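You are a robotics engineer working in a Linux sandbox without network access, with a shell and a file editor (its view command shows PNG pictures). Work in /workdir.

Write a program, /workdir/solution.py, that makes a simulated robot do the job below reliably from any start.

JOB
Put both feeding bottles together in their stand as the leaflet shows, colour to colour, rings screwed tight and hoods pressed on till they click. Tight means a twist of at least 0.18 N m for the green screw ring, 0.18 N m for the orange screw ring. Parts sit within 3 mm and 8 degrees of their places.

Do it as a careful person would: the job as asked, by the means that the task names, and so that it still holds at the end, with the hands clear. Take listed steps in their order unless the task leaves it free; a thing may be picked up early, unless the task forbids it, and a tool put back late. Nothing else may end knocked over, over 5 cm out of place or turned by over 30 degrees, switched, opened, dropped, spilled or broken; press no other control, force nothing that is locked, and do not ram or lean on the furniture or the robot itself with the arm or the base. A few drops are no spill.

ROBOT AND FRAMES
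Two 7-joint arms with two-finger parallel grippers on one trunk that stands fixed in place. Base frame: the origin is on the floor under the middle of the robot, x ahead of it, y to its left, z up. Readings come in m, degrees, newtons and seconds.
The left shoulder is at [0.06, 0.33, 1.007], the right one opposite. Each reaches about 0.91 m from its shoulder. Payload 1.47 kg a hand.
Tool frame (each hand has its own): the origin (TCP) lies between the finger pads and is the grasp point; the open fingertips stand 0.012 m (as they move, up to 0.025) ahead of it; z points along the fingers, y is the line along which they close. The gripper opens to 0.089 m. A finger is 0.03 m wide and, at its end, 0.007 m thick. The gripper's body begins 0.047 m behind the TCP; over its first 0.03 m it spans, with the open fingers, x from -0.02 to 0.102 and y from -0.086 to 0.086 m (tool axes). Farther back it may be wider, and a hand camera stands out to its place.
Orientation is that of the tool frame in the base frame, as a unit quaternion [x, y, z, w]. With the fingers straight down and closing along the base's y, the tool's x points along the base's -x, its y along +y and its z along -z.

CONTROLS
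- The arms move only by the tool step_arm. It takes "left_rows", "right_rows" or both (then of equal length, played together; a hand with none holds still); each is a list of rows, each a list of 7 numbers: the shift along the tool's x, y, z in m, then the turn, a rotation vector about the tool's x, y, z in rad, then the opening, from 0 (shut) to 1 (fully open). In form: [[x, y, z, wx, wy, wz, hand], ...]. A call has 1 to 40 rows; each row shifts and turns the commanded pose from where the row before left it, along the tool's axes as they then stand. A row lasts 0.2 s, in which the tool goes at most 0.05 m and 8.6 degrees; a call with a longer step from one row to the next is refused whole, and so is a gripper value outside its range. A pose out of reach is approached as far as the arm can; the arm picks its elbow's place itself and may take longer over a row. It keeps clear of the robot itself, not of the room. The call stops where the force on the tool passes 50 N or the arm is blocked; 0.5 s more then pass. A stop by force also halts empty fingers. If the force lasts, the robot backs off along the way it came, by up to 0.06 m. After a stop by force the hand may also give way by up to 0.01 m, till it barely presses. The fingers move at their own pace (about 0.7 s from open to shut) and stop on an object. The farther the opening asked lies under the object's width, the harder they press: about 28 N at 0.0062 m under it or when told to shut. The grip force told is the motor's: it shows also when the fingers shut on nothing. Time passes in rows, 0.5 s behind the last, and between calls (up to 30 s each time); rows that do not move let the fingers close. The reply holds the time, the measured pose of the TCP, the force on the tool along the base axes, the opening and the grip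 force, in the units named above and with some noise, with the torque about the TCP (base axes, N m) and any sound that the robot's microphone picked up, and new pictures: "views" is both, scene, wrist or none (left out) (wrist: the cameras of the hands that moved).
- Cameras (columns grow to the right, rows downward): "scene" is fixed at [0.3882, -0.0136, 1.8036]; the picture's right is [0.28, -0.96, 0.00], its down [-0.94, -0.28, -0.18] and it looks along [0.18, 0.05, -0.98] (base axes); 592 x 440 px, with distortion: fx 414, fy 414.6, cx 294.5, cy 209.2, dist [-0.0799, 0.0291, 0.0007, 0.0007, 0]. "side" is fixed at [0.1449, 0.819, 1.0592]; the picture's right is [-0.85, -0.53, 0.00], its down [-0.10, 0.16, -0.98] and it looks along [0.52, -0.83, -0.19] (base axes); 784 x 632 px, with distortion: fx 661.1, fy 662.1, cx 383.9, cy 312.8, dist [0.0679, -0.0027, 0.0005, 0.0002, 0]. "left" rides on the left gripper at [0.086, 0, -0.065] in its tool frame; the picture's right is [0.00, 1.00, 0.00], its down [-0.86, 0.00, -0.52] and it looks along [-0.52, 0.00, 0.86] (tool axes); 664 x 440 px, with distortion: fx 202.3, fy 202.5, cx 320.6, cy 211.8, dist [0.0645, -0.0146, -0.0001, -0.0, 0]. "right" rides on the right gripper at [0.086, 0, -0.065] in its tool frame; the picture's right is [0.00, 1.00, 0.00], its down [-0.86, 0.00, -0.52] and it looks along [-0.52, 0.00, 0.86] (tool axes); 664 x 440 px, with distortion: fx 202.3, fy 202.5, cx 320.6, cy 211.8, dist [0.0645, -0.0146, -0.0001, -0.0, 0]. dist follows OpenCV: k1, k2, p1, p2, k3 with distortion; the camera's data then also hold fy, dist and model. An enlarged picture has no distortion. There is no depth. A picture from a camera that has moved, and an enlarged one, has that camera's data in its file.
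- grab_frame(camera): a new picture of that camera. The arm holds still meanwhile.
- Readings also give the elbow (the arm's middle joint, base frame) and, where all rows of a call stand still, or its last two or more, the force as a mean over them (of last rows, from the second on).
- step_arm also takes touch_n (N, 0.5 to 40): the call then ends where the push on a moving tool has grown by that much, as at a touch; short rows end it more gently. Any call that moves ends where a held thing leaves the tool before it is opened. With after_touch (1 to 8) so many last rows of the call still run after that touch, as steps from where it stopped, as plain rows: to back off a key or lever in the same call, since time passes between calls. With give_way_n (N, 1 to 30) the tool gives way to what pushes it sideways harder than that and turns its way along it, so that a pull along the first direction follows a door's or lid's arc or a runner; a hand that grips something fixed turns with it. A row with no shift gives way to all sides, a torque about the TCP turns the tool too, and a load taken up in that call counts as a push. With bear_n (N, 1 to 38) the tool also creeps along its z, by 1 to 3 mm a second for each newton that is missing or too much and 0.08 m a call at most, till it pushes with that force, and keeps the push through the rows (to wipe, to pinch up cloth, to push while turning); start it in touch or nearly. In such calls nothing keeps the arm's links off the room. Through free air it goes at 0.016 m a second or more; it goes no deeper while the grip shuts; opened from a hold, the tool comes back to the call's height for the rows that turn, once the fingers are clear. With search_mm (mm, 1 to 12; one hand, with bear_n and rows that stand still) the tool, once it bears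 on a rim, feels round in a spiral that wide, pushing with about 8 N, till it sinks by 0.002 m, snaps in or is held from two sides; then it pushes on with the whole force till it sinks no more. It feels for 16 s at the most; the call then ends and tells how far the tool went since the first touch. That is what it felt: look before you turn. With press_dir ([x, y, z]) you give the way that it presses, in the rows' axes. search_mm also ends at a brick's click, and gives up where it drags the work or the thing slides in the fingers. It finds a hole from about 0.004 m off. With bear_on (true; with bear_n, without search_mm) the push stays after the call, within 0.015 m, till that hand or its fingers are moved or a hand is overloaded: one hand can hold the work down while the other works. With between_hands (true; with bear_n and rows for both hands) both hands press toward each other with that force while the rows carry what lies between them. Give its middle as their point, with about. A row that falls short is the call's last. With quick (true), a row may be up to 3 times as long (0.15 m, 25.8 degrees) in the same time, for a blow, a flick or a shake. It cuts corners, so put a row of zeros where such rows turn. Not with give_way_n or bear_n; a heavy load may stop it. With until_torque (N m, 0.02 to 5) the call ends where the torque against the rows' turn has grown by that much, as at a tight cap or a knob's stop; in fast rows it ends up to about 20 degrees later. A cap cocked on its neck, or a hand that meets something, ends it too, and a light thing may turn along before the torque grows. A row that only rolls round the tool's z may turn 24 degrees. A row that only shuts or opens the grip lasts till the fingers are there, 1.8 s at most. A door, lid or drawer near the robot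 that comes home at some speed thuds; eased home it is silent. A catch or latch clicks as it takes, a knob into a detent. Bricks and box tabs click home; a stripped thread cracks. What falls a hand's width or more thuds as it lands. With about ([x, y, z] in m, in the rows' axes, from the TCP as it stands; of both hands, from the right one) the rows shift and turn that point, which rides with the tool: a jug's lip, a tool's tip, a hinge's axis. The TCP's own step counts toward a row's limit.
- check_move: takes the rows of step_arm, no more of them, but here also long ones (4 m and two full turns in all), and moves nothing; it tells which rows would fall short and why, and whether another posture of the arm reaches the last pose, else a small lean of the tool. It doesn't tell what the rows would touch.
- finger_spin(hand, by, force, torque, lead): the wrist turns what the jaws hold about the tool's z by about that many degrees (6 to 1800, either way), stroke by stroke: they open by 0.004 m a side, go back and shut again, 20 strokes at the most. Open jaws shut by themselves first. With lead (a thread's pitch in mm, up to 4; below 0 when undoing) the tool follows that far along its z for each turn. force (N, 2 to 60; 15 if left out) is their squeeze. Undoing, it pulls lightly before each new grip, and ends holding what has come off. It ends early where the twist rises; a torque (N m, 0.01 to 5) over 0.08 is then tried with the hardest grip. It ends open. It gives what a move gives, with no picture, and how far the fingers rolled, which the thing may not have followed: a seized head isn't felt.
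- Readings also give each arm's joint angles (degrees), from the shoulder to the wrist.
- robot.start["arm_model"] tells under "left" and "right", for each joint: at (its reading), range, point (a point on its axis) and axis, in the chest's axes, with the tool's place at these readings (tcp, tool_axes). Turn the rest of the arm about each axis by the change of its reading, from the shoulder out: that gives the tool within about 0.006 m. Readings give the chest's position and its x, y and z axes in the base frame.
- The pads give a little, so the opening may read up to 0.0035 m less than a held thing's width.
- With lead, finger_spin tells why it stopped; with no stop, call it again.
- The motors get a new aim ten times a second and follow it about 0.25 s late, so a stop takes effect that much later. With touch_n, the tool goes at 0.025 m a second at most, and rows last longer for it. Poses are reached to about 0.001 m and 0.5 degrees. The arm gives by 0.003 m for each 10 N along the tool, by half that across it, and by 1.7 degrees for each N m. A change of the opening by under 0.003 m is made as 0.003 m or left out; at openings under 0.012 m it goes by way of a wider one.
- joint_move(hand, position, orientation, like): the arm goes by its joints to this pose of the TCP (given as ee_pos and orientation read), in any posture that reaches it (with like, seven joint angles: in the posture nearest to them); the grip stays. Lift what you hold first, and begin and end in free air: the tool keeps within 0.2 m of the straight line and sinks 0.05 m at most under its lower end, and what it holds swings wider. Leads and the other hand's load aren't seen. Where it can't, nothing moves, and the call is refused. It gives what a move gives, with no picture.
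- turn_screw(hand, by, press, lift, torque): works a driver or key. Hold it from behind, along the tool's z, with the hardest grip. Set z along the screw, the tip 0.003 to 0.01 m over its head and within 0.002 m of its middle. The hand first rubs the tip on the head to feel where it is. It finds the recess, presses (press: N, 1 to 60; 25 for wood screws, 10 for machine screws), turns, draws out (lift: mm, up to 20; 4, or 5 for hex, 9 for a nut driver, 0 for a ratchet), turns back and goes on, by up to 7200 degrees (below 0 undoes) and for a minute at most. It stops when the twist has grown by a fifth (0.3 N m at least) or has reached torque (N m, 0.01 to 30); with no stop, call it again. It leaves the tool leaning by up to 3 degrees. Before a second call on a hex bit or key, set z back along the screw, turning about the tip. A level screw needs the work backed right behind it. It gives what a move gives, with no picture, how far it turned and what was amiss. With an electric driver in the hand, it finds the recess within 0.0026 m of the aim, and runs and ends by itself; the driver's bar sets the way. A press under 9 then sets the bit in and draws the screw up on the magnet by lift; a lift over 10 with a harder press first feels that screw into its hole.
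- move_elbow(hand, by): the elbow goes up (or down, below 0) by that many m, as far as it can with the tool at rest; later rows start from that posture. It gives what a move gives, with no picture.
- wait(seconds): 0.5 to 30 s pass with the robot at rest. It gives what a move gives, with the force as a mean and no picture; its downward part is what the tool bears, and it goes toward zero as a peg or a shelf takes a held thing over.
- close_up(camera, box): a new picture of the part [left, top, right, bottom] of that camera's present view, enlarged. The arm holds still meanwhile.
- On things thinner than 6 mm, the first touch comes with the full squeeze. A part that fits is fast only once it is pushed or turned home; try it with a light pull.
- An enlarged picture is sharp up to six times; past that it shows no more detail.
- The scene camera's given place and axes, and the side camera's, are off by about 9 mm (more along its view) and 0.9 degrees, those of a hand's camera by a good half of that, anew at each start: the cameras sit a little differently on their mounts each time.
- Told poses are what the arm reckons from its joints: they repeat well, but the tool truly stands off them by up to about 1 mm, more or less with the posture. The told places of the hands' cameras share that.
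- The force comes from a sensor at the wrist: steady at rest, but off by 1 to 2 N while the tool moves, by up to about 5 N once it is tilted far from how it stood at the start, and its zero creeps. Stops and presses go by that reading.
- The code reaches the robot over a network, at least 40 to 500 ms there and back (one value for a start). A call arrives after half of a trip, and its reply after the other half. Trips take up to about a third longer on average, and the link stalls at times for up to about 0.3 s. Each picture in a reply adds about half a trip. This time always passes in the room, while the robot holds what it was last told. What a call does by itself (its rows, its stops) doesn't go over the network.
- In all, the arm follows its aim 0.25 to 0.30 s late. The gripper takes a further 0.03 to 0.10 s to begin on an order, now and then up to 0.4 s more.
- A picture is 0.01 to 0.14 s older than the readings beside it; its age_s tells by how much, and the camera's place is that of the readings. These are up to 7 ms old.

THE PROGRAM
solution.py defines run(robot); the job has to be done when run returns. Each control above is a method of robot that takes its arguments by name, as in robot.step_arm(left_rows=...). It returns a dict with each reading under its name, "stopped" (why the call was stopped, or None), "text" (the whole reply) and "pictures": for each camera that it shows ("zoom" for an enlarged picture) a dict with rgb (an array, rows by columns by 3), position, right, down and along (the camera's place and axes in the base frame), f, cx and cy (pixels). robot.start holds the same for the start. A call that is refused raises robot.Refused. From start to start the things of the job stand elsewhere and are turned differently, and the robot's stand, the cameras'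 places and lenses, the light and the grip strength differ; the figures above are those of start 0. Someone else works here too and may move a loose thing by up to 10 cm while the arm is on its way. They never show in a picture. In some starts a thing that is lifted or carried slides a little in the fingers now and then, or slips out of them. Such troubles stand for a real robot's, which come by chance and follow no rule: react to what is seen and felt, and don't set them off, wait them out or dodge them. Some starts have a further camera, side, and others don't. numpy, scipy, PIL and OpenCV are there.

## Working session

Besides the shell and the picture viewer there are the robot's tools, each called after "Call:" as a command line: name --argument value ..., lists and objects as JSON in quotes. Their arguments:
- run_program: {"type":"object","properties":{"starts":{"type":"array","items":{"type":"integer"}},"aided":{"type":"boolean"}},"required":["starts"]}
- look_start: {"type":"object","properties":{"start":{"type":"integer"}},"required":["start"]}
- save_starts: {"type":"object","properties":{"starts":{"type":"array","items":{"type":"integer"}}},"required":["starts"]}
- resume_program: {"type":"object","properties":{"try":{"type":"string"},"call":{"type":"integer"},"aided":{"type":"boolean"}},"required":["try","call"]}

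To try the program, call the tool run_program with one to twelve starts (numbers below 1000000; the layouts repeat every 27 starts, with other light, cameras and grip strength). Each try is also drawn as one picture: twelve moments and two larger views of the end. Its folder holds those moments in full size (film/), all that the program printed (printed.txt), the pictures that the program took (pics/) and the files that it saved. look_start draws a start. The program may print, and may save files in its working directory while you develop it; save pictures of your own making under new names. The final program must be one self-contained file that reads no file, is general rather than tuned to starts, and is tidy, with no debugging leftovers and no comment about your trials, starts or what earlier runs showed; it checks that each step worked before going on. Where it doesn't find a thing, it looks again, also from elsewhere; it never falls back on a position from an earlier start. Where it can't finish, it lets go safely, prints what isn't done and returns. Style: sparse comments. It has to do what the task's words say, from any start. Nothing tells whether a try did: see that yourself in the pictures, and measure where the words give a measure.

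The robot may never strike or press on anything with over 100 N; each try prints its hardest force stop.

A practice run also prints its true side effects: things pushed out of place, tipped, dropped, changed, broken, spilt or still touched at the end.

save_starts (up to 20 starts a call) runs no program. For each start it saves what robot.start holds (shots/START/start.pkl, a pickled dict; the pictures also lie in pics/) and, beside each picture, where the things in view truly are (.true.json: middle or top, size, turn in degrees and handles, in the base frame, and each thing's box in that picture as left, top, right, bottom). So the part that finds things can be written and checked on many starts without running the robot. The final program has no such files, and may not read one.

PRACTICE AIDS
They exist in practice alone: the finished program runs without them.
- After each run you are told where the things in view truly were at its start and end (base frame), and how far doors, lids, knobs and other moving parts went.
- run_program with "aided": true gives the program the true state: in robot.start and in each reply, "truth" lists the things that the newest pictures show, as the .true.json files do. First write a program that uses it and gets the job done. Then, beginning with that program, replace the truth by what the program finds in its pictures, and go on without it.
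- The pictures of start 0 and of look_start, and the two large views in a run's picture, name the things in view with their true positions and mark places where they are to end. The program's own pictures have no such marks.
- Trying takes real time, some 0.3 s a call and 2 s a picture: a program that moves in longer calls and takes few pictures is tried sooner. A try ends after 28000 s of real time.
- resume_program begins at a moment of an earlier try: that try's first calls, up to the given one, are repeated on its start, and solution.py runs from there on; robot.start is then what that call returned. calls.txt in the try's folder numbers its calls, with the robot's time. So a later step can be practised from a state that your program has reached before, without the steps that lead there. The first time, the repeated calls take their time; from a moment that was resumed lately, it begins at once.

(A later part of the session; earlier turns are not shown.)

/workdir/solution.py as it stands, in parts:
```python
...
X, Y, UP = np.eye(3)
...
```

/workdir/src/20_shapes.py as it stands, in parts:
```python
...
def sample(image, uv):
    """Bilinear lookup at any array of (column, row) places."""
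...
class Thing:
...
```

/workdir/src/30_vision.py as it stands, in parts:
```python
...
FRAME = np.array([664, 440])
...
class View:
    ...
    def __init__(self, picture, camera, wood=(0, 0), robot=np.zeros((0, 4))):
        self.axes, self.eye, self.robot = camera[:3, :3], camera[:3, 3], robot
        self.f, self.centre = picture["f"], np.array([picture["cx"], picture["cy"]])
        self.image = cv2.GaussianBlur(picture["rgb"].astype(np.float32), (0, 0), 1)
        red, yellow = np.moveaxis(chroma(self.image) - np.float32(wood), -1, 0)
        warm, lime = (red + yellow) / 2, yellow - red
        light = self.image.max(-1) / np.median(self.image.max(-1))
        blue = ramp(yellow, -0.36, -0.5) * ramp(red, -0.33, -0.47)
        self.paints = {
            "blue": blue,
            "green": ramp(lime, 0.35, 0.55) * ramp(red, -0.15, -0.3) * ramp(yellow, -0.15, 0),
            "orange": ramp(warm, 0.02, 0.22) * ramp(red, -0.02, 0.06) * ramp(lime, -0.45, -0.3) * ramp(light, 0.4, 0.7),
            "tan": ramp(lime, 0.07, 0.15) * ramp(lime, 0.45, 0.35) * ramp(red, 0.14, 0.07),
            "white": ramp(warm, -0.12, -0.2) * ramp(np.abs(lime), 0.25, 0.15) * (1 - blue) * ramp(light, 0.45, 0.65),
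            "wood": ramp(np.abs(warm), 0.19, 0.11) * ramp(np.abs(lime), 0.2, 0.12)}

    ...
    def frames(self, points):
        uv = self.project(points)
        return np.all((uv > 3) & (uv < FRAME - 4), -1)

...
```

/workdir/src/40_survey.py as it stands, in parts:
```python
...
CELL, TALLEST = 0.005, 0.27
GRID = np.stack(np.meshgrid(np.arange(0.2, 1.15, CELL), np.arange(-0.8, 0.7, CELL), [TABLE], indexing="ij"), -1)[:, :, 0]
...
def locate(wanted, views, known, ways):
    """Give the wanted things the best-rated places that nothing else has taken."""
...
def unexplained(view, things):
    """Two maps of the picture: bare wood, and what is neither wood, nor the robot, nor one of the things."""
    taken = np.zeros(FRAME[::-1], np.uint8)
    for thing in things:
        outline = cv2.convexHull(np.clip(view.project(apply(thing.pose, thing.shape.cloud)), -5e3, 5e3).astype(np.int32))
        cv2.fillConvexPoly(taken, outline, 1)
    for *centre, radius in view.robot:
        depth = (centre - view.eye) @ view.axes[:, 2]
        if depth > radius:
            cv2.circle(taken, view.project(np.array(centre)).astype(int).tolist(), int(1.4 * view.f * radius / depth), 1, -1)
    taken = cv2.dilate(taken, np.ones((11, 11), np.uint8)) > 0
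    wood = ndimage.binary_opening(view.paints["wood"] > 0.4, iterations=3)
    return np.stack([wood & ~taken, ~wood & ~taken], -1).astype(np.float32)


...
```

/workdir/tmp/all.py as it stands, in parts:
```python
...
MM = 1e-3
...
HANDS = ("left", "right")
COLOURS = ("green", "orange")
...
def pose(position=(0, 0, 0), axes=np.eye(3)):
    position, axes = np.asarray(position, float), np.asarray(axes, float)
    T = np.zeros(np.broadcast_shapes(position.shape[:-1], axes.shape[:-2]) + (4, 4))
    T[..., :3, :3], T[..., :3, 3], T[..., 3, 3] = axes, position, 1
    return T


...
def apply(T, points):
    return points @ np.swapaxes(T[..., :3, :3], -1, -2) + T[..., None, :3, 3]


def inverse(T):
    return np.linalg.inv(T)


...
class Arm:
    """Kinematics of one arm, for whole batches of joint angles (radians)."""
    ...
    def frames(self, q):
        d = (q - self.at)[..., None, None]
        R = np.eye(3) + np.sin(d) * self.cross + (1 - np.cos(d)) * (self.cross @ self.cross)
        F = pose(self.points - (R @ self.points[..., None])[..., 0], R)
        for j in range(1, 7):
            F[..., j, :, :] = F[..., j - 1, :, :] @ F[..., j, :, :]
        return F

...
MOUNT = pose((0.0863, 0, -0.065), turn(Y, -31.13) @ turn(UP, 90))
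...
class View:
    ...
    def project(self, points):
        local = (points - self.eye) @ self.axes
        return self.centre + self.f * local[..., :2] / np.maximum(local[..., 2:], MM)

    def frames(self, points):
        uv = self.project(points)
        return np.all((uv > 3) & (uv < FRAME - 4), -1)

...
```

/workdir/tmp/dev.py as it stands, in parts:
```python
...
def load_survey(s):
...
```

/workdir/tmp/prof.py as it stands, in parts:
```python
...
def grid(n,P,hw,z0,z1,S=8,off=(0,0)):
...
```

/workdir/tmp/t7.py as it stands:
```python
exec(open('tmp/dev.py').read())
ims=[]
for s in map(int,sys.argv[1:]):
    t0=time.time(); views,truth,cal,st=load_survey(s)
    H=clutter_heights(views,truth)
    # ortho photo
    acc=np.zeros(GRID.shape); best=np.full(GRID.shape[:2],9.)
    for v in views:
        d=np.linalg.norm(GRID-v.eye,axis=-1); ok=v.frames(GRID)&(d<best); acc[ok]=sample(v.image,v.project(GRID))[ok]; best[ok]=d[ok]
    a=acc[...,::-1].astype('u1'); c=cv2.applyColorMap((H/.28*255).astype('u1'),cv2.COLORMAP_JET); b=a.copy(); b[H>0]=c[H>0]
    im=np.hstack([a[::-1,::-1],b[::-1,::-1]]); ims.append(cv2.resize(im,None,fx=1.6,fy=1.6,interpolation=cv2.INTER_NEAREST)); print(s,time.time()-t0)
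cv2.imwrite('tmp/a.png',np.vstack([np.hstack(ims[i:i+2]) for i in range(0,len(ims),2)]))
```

View /workdir/tmp/a.png

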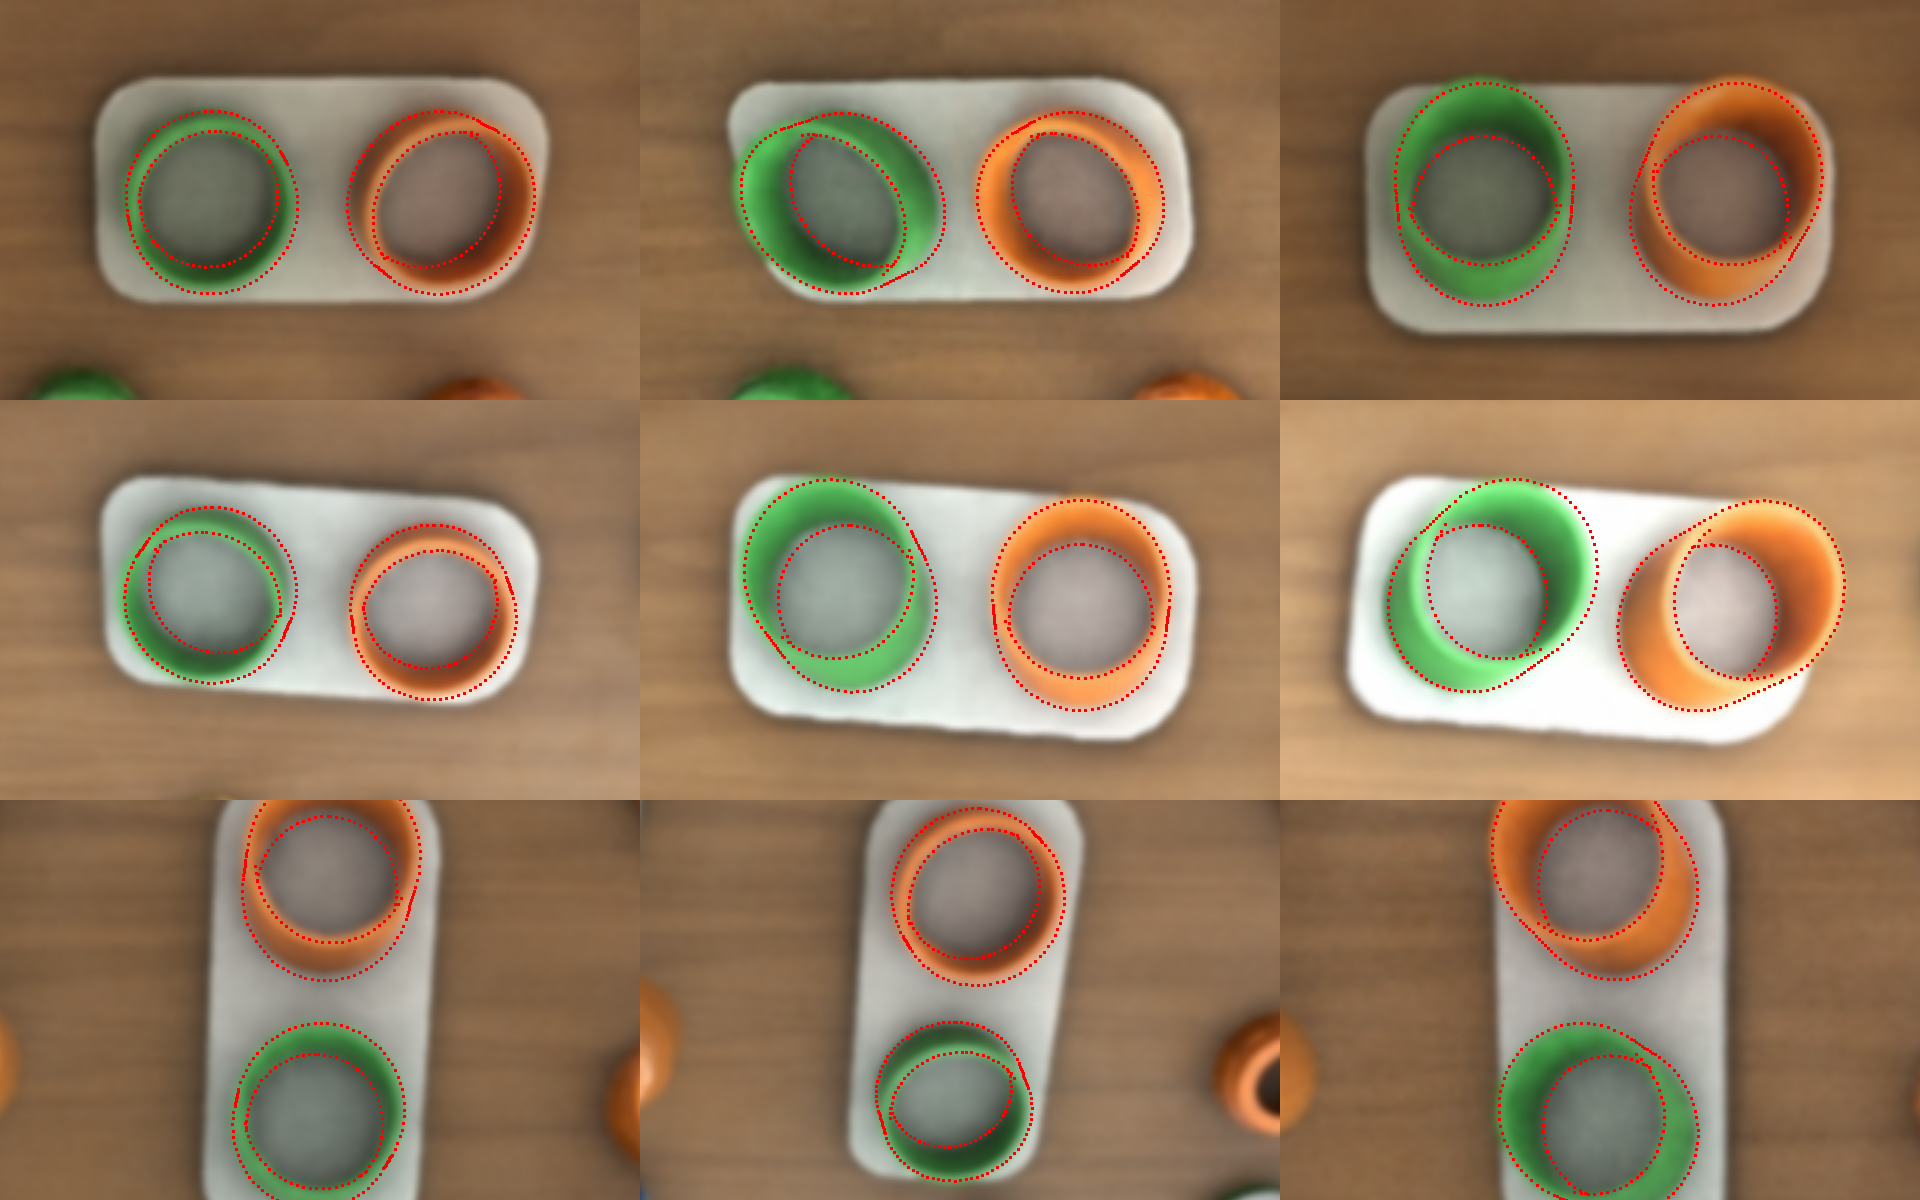

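```bash
cd /workdir && python - <<'EOF'
p='src/30_vision.py'; s=open(p).read()
s=s.replace("return np.all((uv > 3) & (uv < FRAME - 4), -1)","return np.all((uv > 3) & (uv < self.size - 4), -1)")
s=s.replace("""        self.image = cv2.GaussianBlur(picture["rgb"]""","""        self.size = np.array(picture["rgb"].shape[1::-1])
        self.image = cv2.GaussianBlur(picture["rgb"]""")
open(p,'w').write(s)
p='src/40_survey.py'; s=open(p).read()
s=s.replace("np.zeros(FRAME[::-1], np.uint8)","np.zeros(view.size[::-1], np.uint8)")
open(p,'w').write(s)
EOF
cat > tmp/t8.py <<'EOF'
exec(open('tmp/dev.py').read())
for s in map(int,sys.argv[1:]):
    t0=time.time(); views,truth,cal,st=load_survey(s)
    rack=Thing('rack','white'); locate([rack],views,[],slice(1))
    P=[Thing(k,c) for k in('socket','bottle','screw ring','hood') for c in COLOURS]+[Thing('teat','tan') for _ in range(2)]+[Thing('vent tube','blue') for _ in range(2)]
    locate(P,views,[rack],slice(1))
    P.append(rack)
    print(s,'%.0fs'%(time.time()-t0),[ 'MISS' if p.pose is None else round(min([np.linalg.norm((p.middle-t.middle)[:2]) for t in truth if str(t)==str(p)]+[1])/MM,1).__float__() for p in P],flush=True)
    P+=[t for t in truth if t.kind=='plate']
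    pickle.dump([(p.kind,p.colour,p.pose) for p in P],open(f'tmp/det{s}.pkl','wb'))
EOF
(python tmp/t8.py 54 55 56 57 58 59 & python tmp/t8.py 60 61 62 63 64 65; wait)
sed -i "s/H=clutter_heights(views,truth)/H=clutter_heights(views,[Thing(*p) for p in pickle.load(open(f'tmp\/det{s}.pkl','rb'))])/" tmp/t7.py; python tmp/t7.py 54 55 56 57 58 59 60 61
```

```text
54 12s [2.4, 1.5, 1.1, 0.9, 0.6, 1.2, 0.7, 1.1, 0.4, 0.9, 1.5, 1.3, 1.2]
60 13s [1.0, 2.5, 1.2, 1.0, 1.8, 1.9, 1.6, 2.0, 1.8, 1.4, 1.9, 1.2, 1.6]
55 14s [2.0, 1.1, 0.4, 1.2, 1.5, 0.4, 1.1, 1.5, 1.9, 0.7, 1.5, 1.7, 1.2]
61 13s [1.5, 1.0, 0.2, 0.6, 1.5, 0.3, 1.1, 1.3, 1.4, 0.6, 1.3, 2.1, 1.6]
62 12s [1.6, 2.0, 2.7, 2.7, 1.0, 3.8, 4.0, 1.3, 1.5, 2.6, 2.1, 2.2, 1.5]
56 13s [4.8, 3.5, 3.6, 4.2, 1.0, 5.0, 4.6, 2.0, 4.4, 2.2, 1.5, 1.9, 1.0]
57 11s [1.0, 1.4, 0.5, 0.4, 0.1, 0.2, 0.1, 0.5, 0.5, 0.7, 0.2, 0.7, 0.7]
63 14s [1.5, 2.0, 1.5, 1.1, 0.8, 1.0, 0.5, 0.6, 0.4, 1.5, 1.2, 0.3, 0.8]
58 14s [0.9, 1.1, 1.5, 1.8, 2.5, 2.6, 2.8, 1.4, 2.1, 1.4, 2.8, 2.4, 2.3]
64 14s [1.6, 4.4, 0.9, 1.7, 1.5, 1.3, 0.8, 2.7, 1.1, 0.9, 1.9, 2.3, 2.6]
59 13s [1.2, 0.7, 0.5, 0.7, 2.6, 0.8, 0.8, 2.0, 2.4, 2.1, 1.9, 2.3, 2.6]
65 12s [0.8, 1.2, 0.8, 1.9, 1.5, 2.6, 3.7, 1.6, 2.8, 3.2, 2.0, 2.5, 0.7]
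54 1.2201931476593018
55 1.1323087215423584
56 1.1881394386291504
57 1.1391050815582275
58 1.2006182670593262
59 1.165121078491211
60 1.2184464931488037
61 1.1620852947235107
```

View /workdir/tmp/a.png

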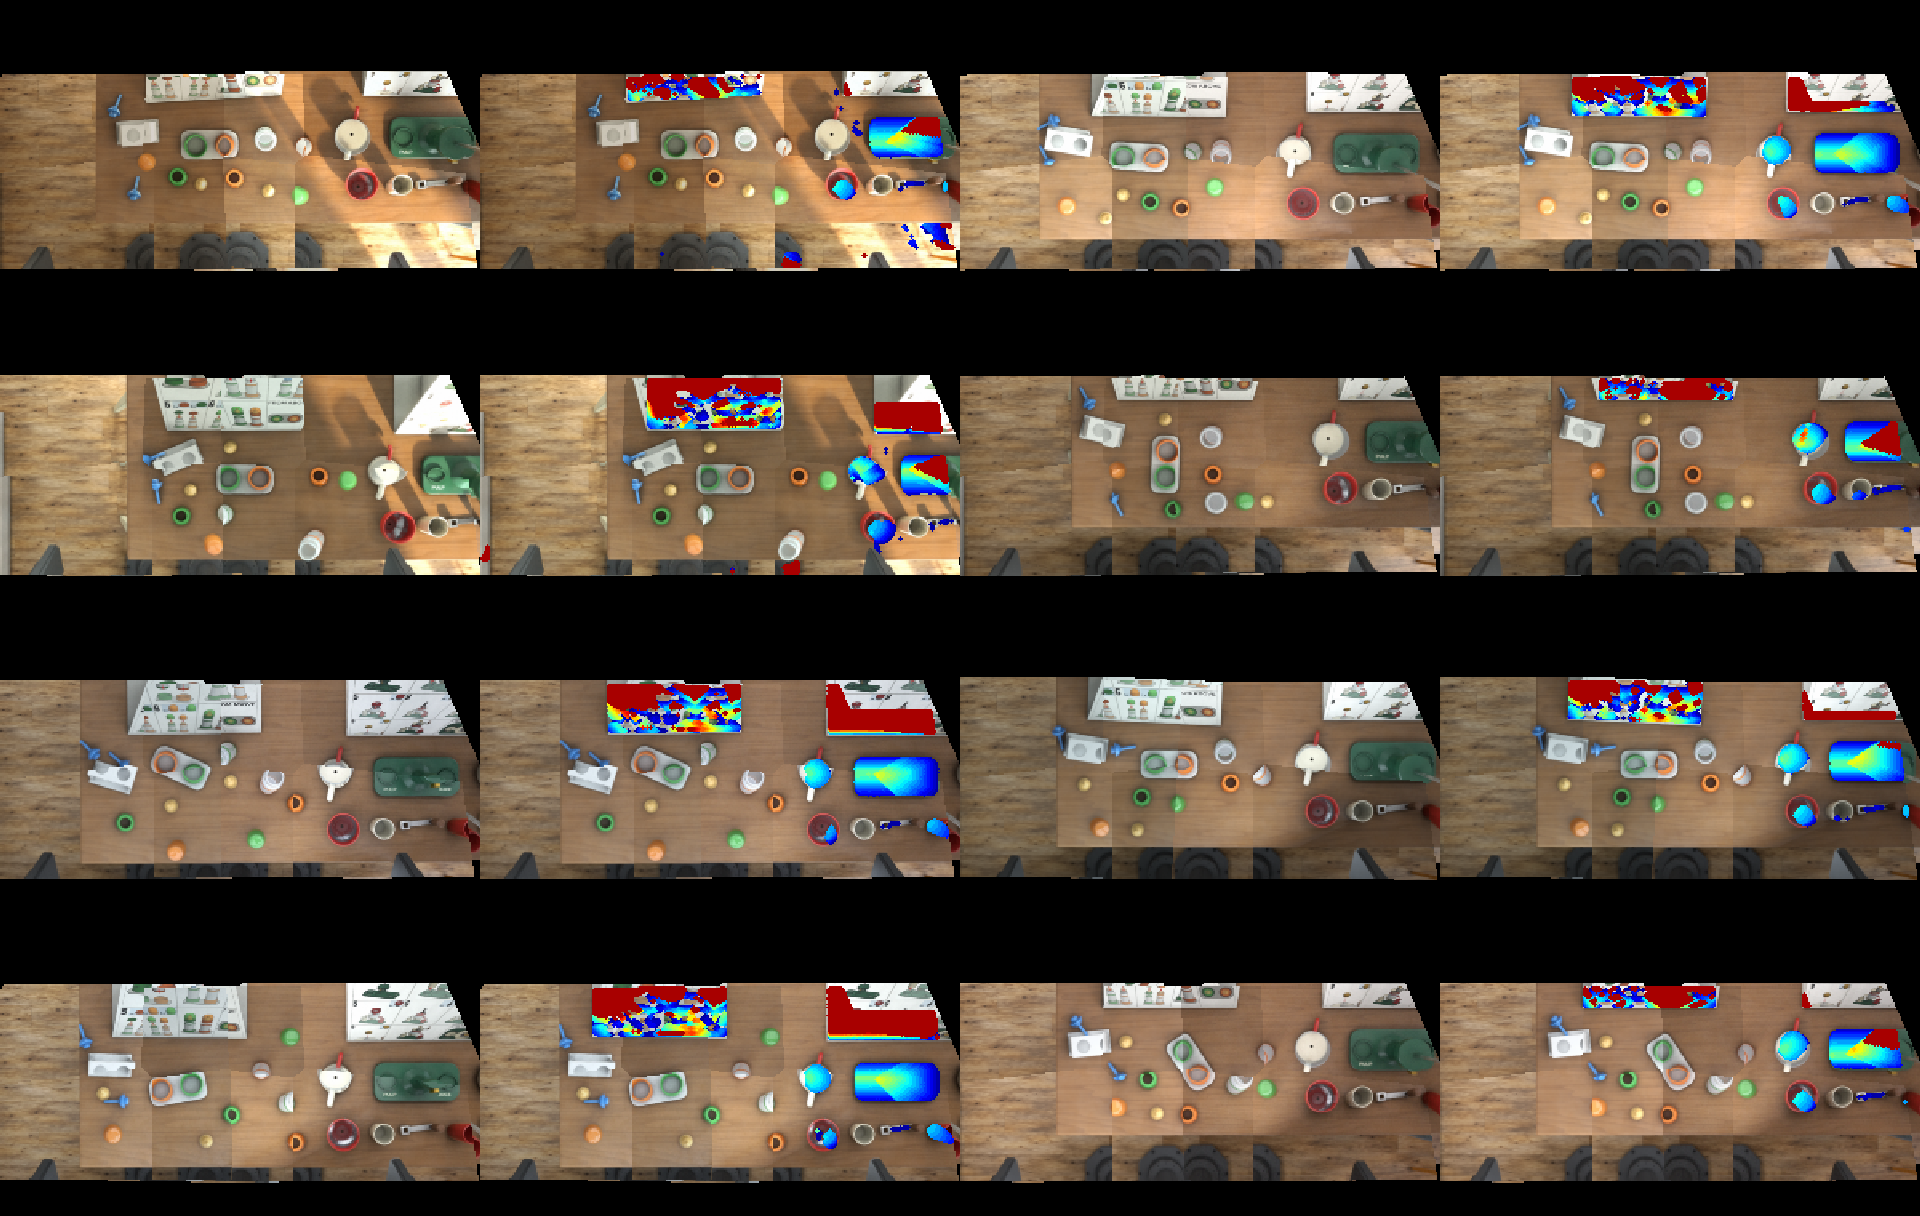

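```bash
cd /workdir && cat > tmp/t9.py <<'EOF'
exec(open('tmp/dev.py').read())
ims=[]
for s in map(int,sys.argv[1:]):
    views,truth,cal,st=load_survey(s); P=[Thing(*p) for p in pickle.load(open(f'tmp/det{s}.pkl','rb'))]
    row=[]
    for v in views[4:]:
        m=unexplained(v,P); im=v.image[...,::-1].astype('u1').copy(); 
        im[m[...,1]>0]=(im[m[...,1]>0]*.6+np.array([100,0,100])).astype('u1'); im[m.sum(-1)==0]//=3
        row.append(cv2.resize(im,(480,318),interpolation=cv2.INTER_AREA))
    ims.append(np.hstack(row))
cv2.imwrite('tmp/a.png',np.vstack(ims))
EOF
python tmp/t9.py 54 55 56 58
```

```text
(no output)
```

View /workdir/tmp/a.png

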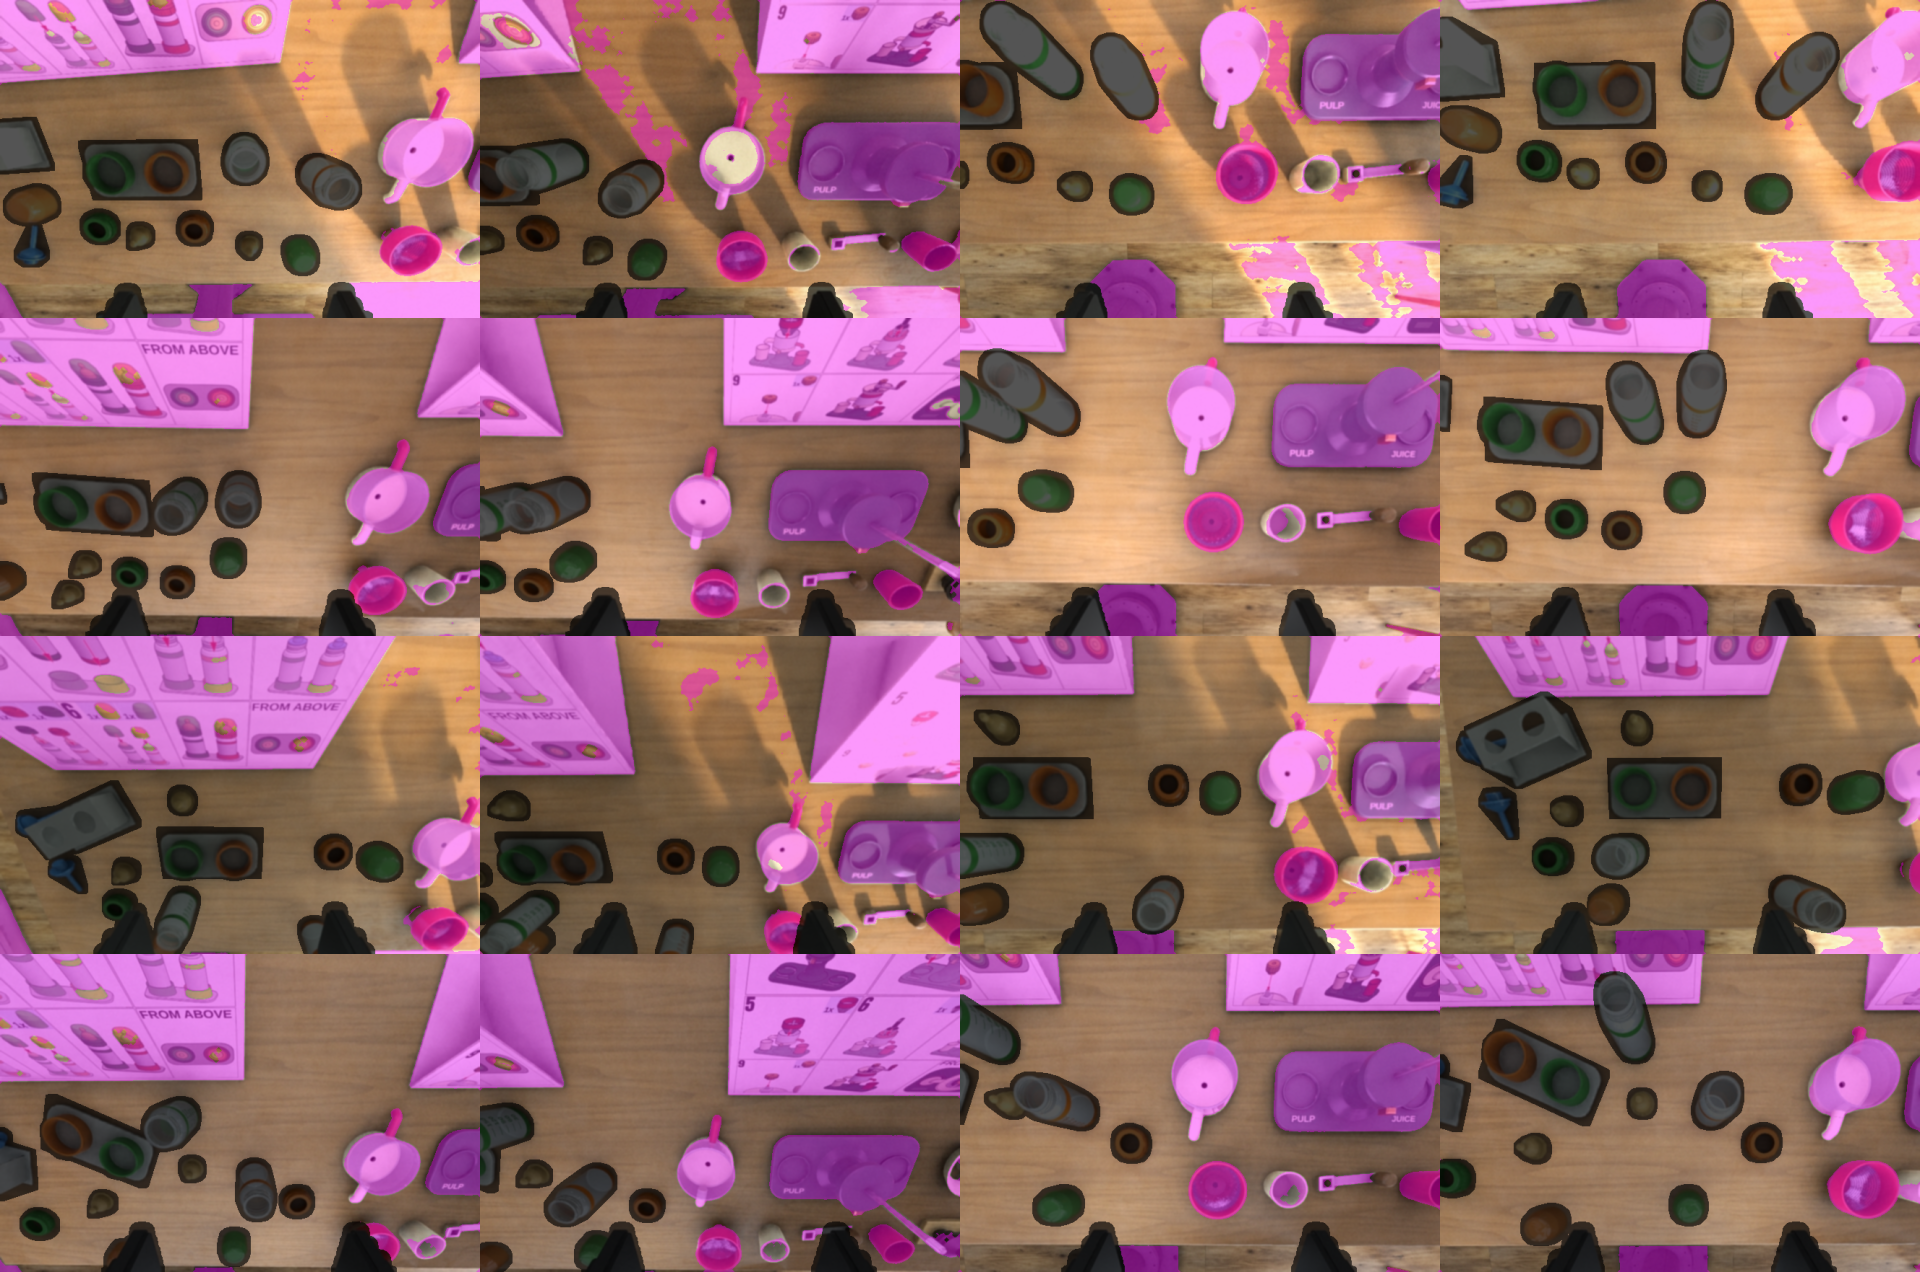

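```bash
cd /workdir && python - <<'EOF'
p='src/40_survey.py'; s=open(p).read()
s=s[:s.index('    wood = ndimage.binary_opening(view.paints["wood"]')]+'''    patches, _ = ndimage.label(ndimage.binary_opening(view.paints["wood"] > 0.4, iterations=2) | taken)
    wood = (patches > 0) & (np.bincount(patches.ravel())[patches] > 8000)
    return np.stack([wood & ~taken, ~wood & ~taken], -1).astype(np.float32)


def clutter_heights(views, things):
    """How high everything else on the table may stand over each cell of the grid."""
    maps = [unexplained(view, things) for view in views]

    def filled(cells, level, witnesses):
        points, cells = GRID[cells] + UP * level, cells.copy()
        wood, strange = sum(view.frames(points)[:, None] * sample(found, view.project(points))
                            for view, found in zip(views, maps)).T
        cells[cells] = (wood < 0.5) & (strange > witnesses - 0.5)
        return ndimage.binary_opening(cells, np.ones((3, 3)))

    standing = filled(GRID[..., 0] > 0.33, 0, 2)
    groups, _ = ndimage.label(standing)
    wide = [k for k, box in enumerate(ndimage.find_objects(groups), 1) if (box[1].stop - box[1].start) * CELL > 0.28]
    # The wide ones are leaflets, which lean back from their front edge.
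    leaflets = np.maximum.accumulate(np.isin(groups, wide), 0)
    heights = np.minimum(1.75 * CELL * np.cumsum(leaflets, 0), TALLEST)
    standing &= ~leaflets
    for level in np.arange(0.01, TALLEST, 0.01):
        heights[standing] = np.maximum(heights[standing], level)
        overhang = filled(ndimage.binary_dilation(standing, np.ones((3, 3))), level, 2) if level < 0.07 else False
        standing = filled(standing, level, 0) | overhang
    return heights
'''
open(p,'w').write(s)
EOF
python tmp/t7.py 54 55 56 57 58 62 63 64 >/dev/null
```

```text
(no output)
```

View /workdir/tmp/a.png

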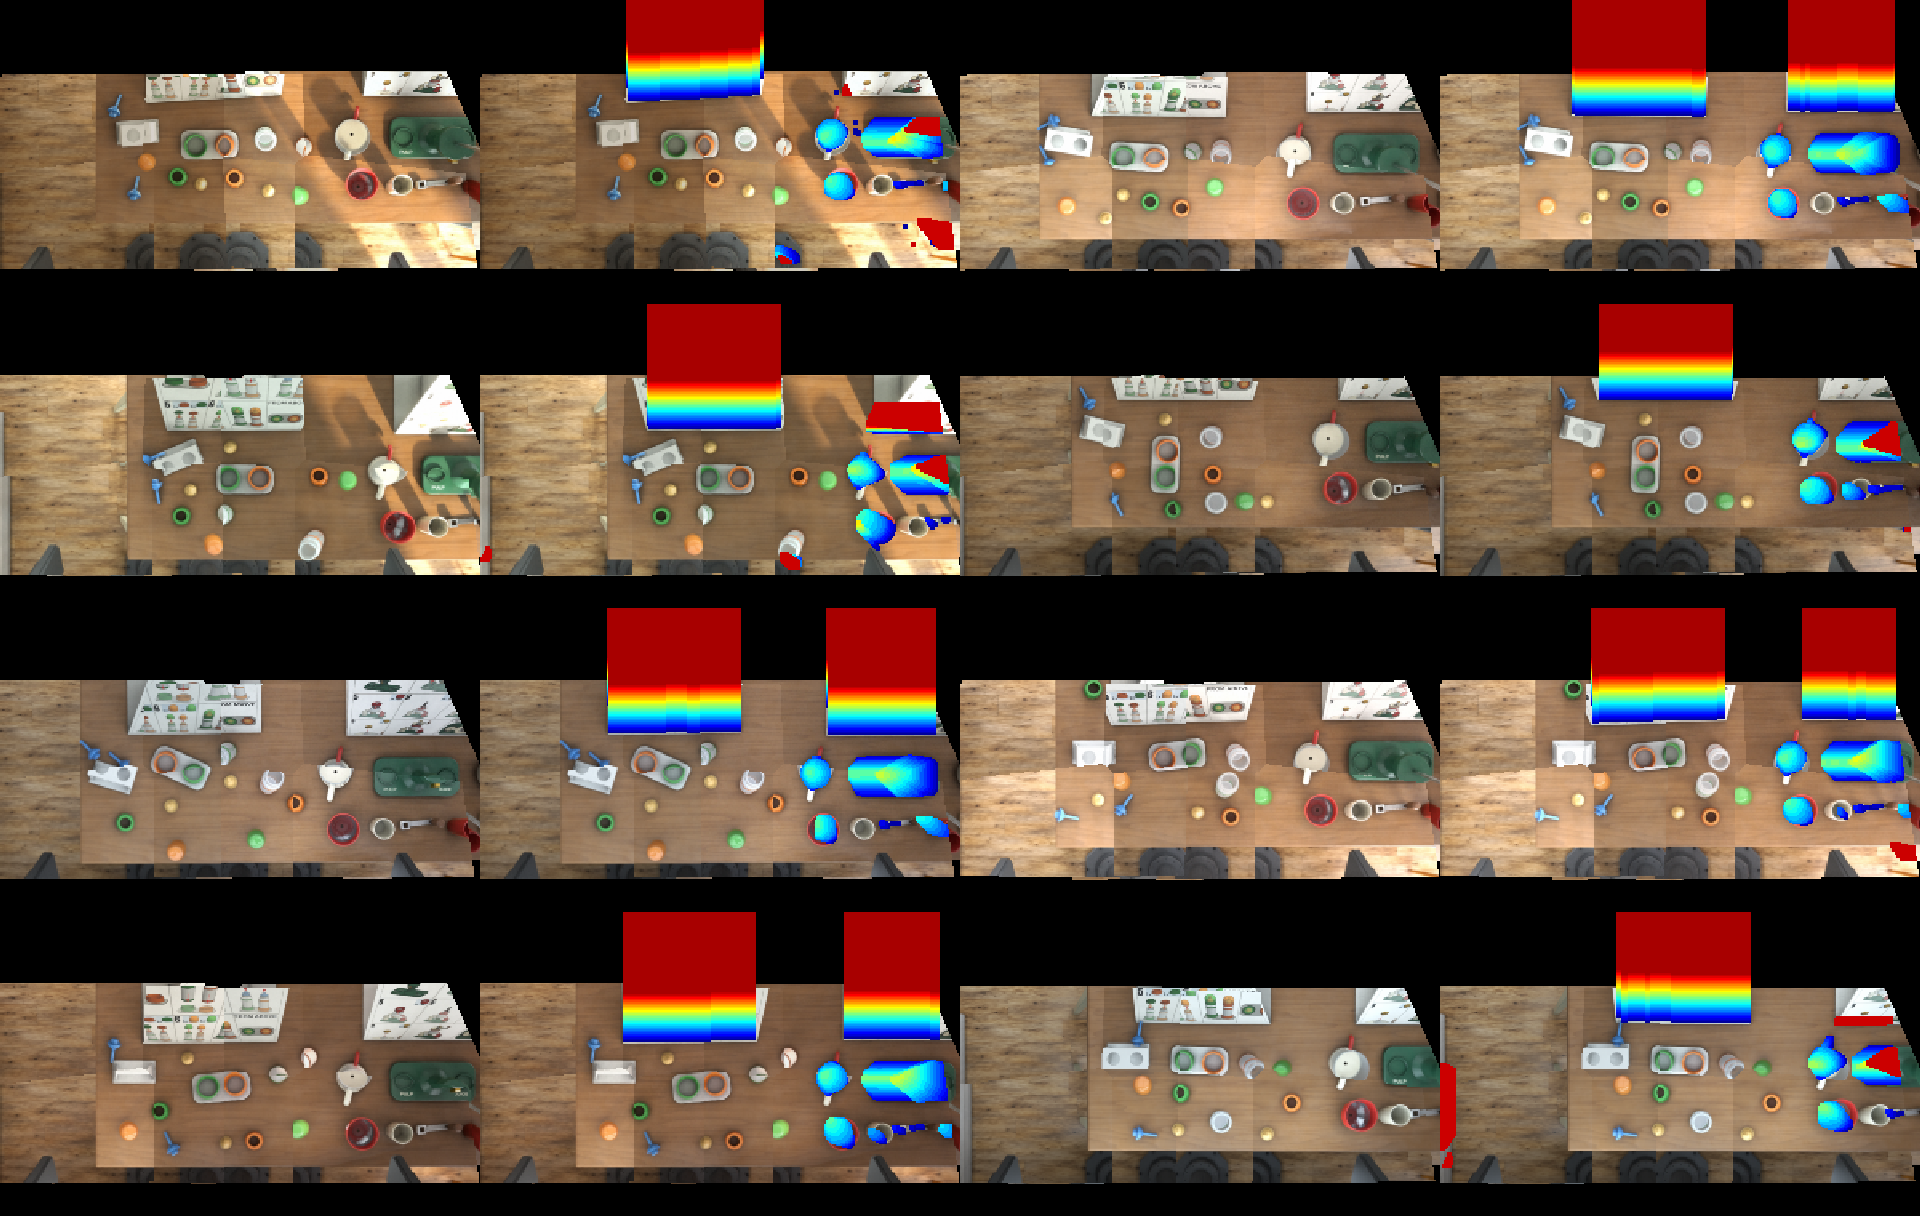

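```bash
cd /workdir
cat > tmp/t10.py <<'EOF'
exec(open('tmp/dev.py').read())
np.set_printoptions(precision=4)
for s in (0,5,11,20):
    st=pickle.load(open(f'shots/{s}/start.pkl','rb'))
    for h in HANDS:
        c=st['pictures'][h]; T=pose(st[h+'_ee_pos'],Rotation.from_quat(st[h+'_orientation']).as_matrix()); C=pose(c['position'],np.column_stack([c['right'],c['down'],c['along']]))
        D=inverse(MOUNT)@inverse(T)@C; print(s,h,D[:3,3]/MM,np.degrees(Rotation.from_matrix(D[:3,:3]).as_rotvec()),c['f'],c['cx'],c['cy'],c['rgb'].shape,st['chest position'])
print(c.keys())
A=Arm(st,'left'); print(np.degrees(A.low),np.degrees(A.high)); print(A.points)
q=np.tile(A.at,(12,1)); q[:,3]=np.radians(np.linspace(-10,100,12)); F=A.frames(q); w=apply(F[:,4],A.points[[5]])[:,0]; print(np.degrees(q[:,3]),np.linalg.norm(w-A.shoulder,axis=1))
print(inverse(A.tool)@np.r_[A.points[5],1],inverse(A.tool)@np.r_[A.points[6],1])
EOF
python tmp/t10.py; grep -h "left the tool" -r runs/*/printed.txt | head -3; sed -n 1,5p runs/009_start9/calls.txt; tail -n 25 runs/009_start9/printed.txt | cut -c1-330
```

```text
0 left [-0.1     0.2568  0.1551] [-0.0136  0.0397  0.0233] 202.3 320.6 211.8 (440, 664, 3) [-0.0001, 0.0001, 1.007]
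0 right [ 0.6    -0.2746  0.0678] [-0.047   0.0285  0.0635] 202.3 320.6 211.8 (440, 664, 3) [-0.0001, 0.0001, 1.007]
5 left [-0.1304 -0.0896 -0.3732] [-0.0356 -0.0054 -0.059 ] 202.3 320.6 211.8 (440, 664, 3) [-0.0, -0.0001, 1.007]
5 right [0.5853 0.4144 0.7836] [-0.0157 -0.0357  0.0164] 202.3 320.6 211.8 (440, 664, 3) [-0.0, -0.0001, 1.007]
11 left [-0.2281  0.4565  0.0749] [0.039  0.0749 0.0931] 202.3 320.6 211.8 (440, 664, 3) [0.0, 0.0, 1.007]
11 right [ 0.2708 -0.4632  0.1867] [-0.0392  0.178   0.0289] 202.3 320.6 211.8 (440, 664, 3) [0.0, 0.0, 1.007]
20 left [ 0.2    -0.1017 -0.4119] [0.0454 0.0338 0.0678] 202.3 320.6 211.8 (440, 664, 3) [0.0001, 0.0001, 1.0069]
20 right [-0.2     0.2212  0.6009] [ 0.066  -0.0233  0.0368] 202.3 320.6 211.8 (440, 664, 3) [0.0001, 0.0001, 1.0069]
dict_keys(['position', 'right', 'down', 'along', 'f', 'cx', 'cy', 'fy', 'dist', 'model', 'age_s', 'rgb'])
[-175. -116. -175.   -3. -175.  -95. -175.] [175. 118. 175. 181. 175. 178. 175.]
[[0.0601 0.3301 1.0069]
 [0.0601 0.3301 1.0069]
 [0.0161 0.3675 1.2941]
 [0.0559 0.3349 1.3045]
 [0.3276 0.1124 1.3077]
 [0.3276 0.1124 1.3077]
 [0.3863 0.0642 1.2107]]
[-10.   0.  10.  20.  30.  40.  50.  60.  70.  80.  90. 100.] [0.6225 0.636  0.6448 0.6487 0.6476 0.6417 0.6309 0.6154 0.5952 0.5705 0.5416 0.5086]
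[ 0.0587  0.0483 -0.2468  1.    ] [ 0.     -0.     -0.1498  1.    ]
38 yaw 47.3 [0.5999, 0.0493, 0.8602] [-2.2, 0.7, 4.0] [0.07, 0.16, 0.03] 0.054 stopped in row 6 (left hand): the held thing left  ['stopped in row 6 (left hand): the held thing left the tool; '] 77.0
38 [0.6003, 0.0524, 0.9456] [-0.5, -0.1, 2.7] stopped in row 2 (right hand): the held thing left the tool; the commanded pose is now the measured one ['stopped in row 2 (right hand): the held thing left the tool; the commanded pose is now the measured one'] ['stopped', 'text', 'clock', 'chest position', 'chest axes', 'stopped in row 2 (right hand)', 'truth', 'pictures']
1 2.6 s step_arm
2 5.5 s step_arm
3 5.7 s close_up
4 7.4 s step_arm
5 10.0 s step_arm
1 t 164.2 [0.5974, 0.053, 0.8893] F [0.3, 0.1, -0.4] T [-0.01, 0.03, 0.02] op 0.068 0.1 q7 -137.5 None ['fingers rolled: 100.0', 'strokes: 2']
   TRUTH [('bottle stand', [0.6, 0.006, 0.757], -86.0, 0), ('green feeding bottle', [0.596, 0.052, 0.809], 143.0, 0), ('green screw ring', [0.596, 0.052, 0.872], -34.0, 0)]
4 right t 166.5 at [0.5124 0.0204 0.8184] err [ 1.  -0.6 -0.6] 0.47 F [-0.7, 0.0, -1.0] Tz -0.05 op 0.0664 0.1  [] q [169, -110, -104, 123, -14, -94, -90]
5 right t 170.4 at [0.5862 0.0471 0.8045] err [ 0.8 -0.9 -0.6] 0.20 F [-0.8, 0.4, -0.1] Tz -0.11 op 0.0664 0.1  [] q [174, -107, -103, 107, -11, -83, -84]
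6 right t 172.2 at [0.5863 0.0471 0.8049] err [ 0.9 -0.9 -0.2] 0.31 F [-0.6, 0.3, 0.4] Tz -0.08 op 0.0536 24.9  [] q [174, -107, -103, 107, -11, -83, -84]
   TRUTH [('bottle stand', [0.6, 0.006, 0.757], -86.0, 0), ('green feeding bottle', [0.597, 0.051, 0.809], 143.0, 0), ('green screw ring', [0.597, 0.051, 0.872], -35.0, 0)]
8 t 197.8 [0.5968, 0.0514, 0.8873] F [0.5, 0.0, 0.0] T [0.0, 0.07, 0.01] op 0.0688 0.1 q7 -35.4 None ['fingers rolled: 250.0', 'strokes: 3']
   TRUTH [('bottle stand', [0.6, 0.006, 0.757], -86.0, 0), ('green feeding bottle', [0.597, 0.051, 0.809], 143.0, 0), ('green screw ring', [0.597, 0.051, 0.87], 76.0, 0)]
10 t 216.5 [0.5967, 0.0515, 0.8847] F [0.5, 0.3, -0.1] T [-0.04, 0.07, -0.01] op 0.0688 0.0 q7 -100.9 None ['fingers rolled: 250.0', 'strokes: 3']
   TRUTH [('bottle stand', [0.6, 0.006, 0.757], -86.0, 0), ('green feeding bottle', [0.597, 0.051, 0.809], 143.0, 0), ('green screw ring', [0.597, 0.051, 0.867], -174.0, 0)]
12 t 229.2 [0.5969, 0.0515, 0.8847] F [0.5, 0.1, -0.3] T [-0.01, 0.07, 0.0] op 0.0688 0.2 q7 -129.1 the twist at the wrist rose to the torque asked for ['fingers rolled: 21.0', 'strokes: 2', 'stopped: the twist at the wrist rose to the torque asked for']
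   TRUTH [('bottle stand', [0.6, 0.006, 0.757], -86.0, 0), ('green feeding bottle', [0.597, 0.051, 0.809], 143.0, 0), ('green screw ring', [0.597, 0.051, 0.866], 154.0, 0)]
```

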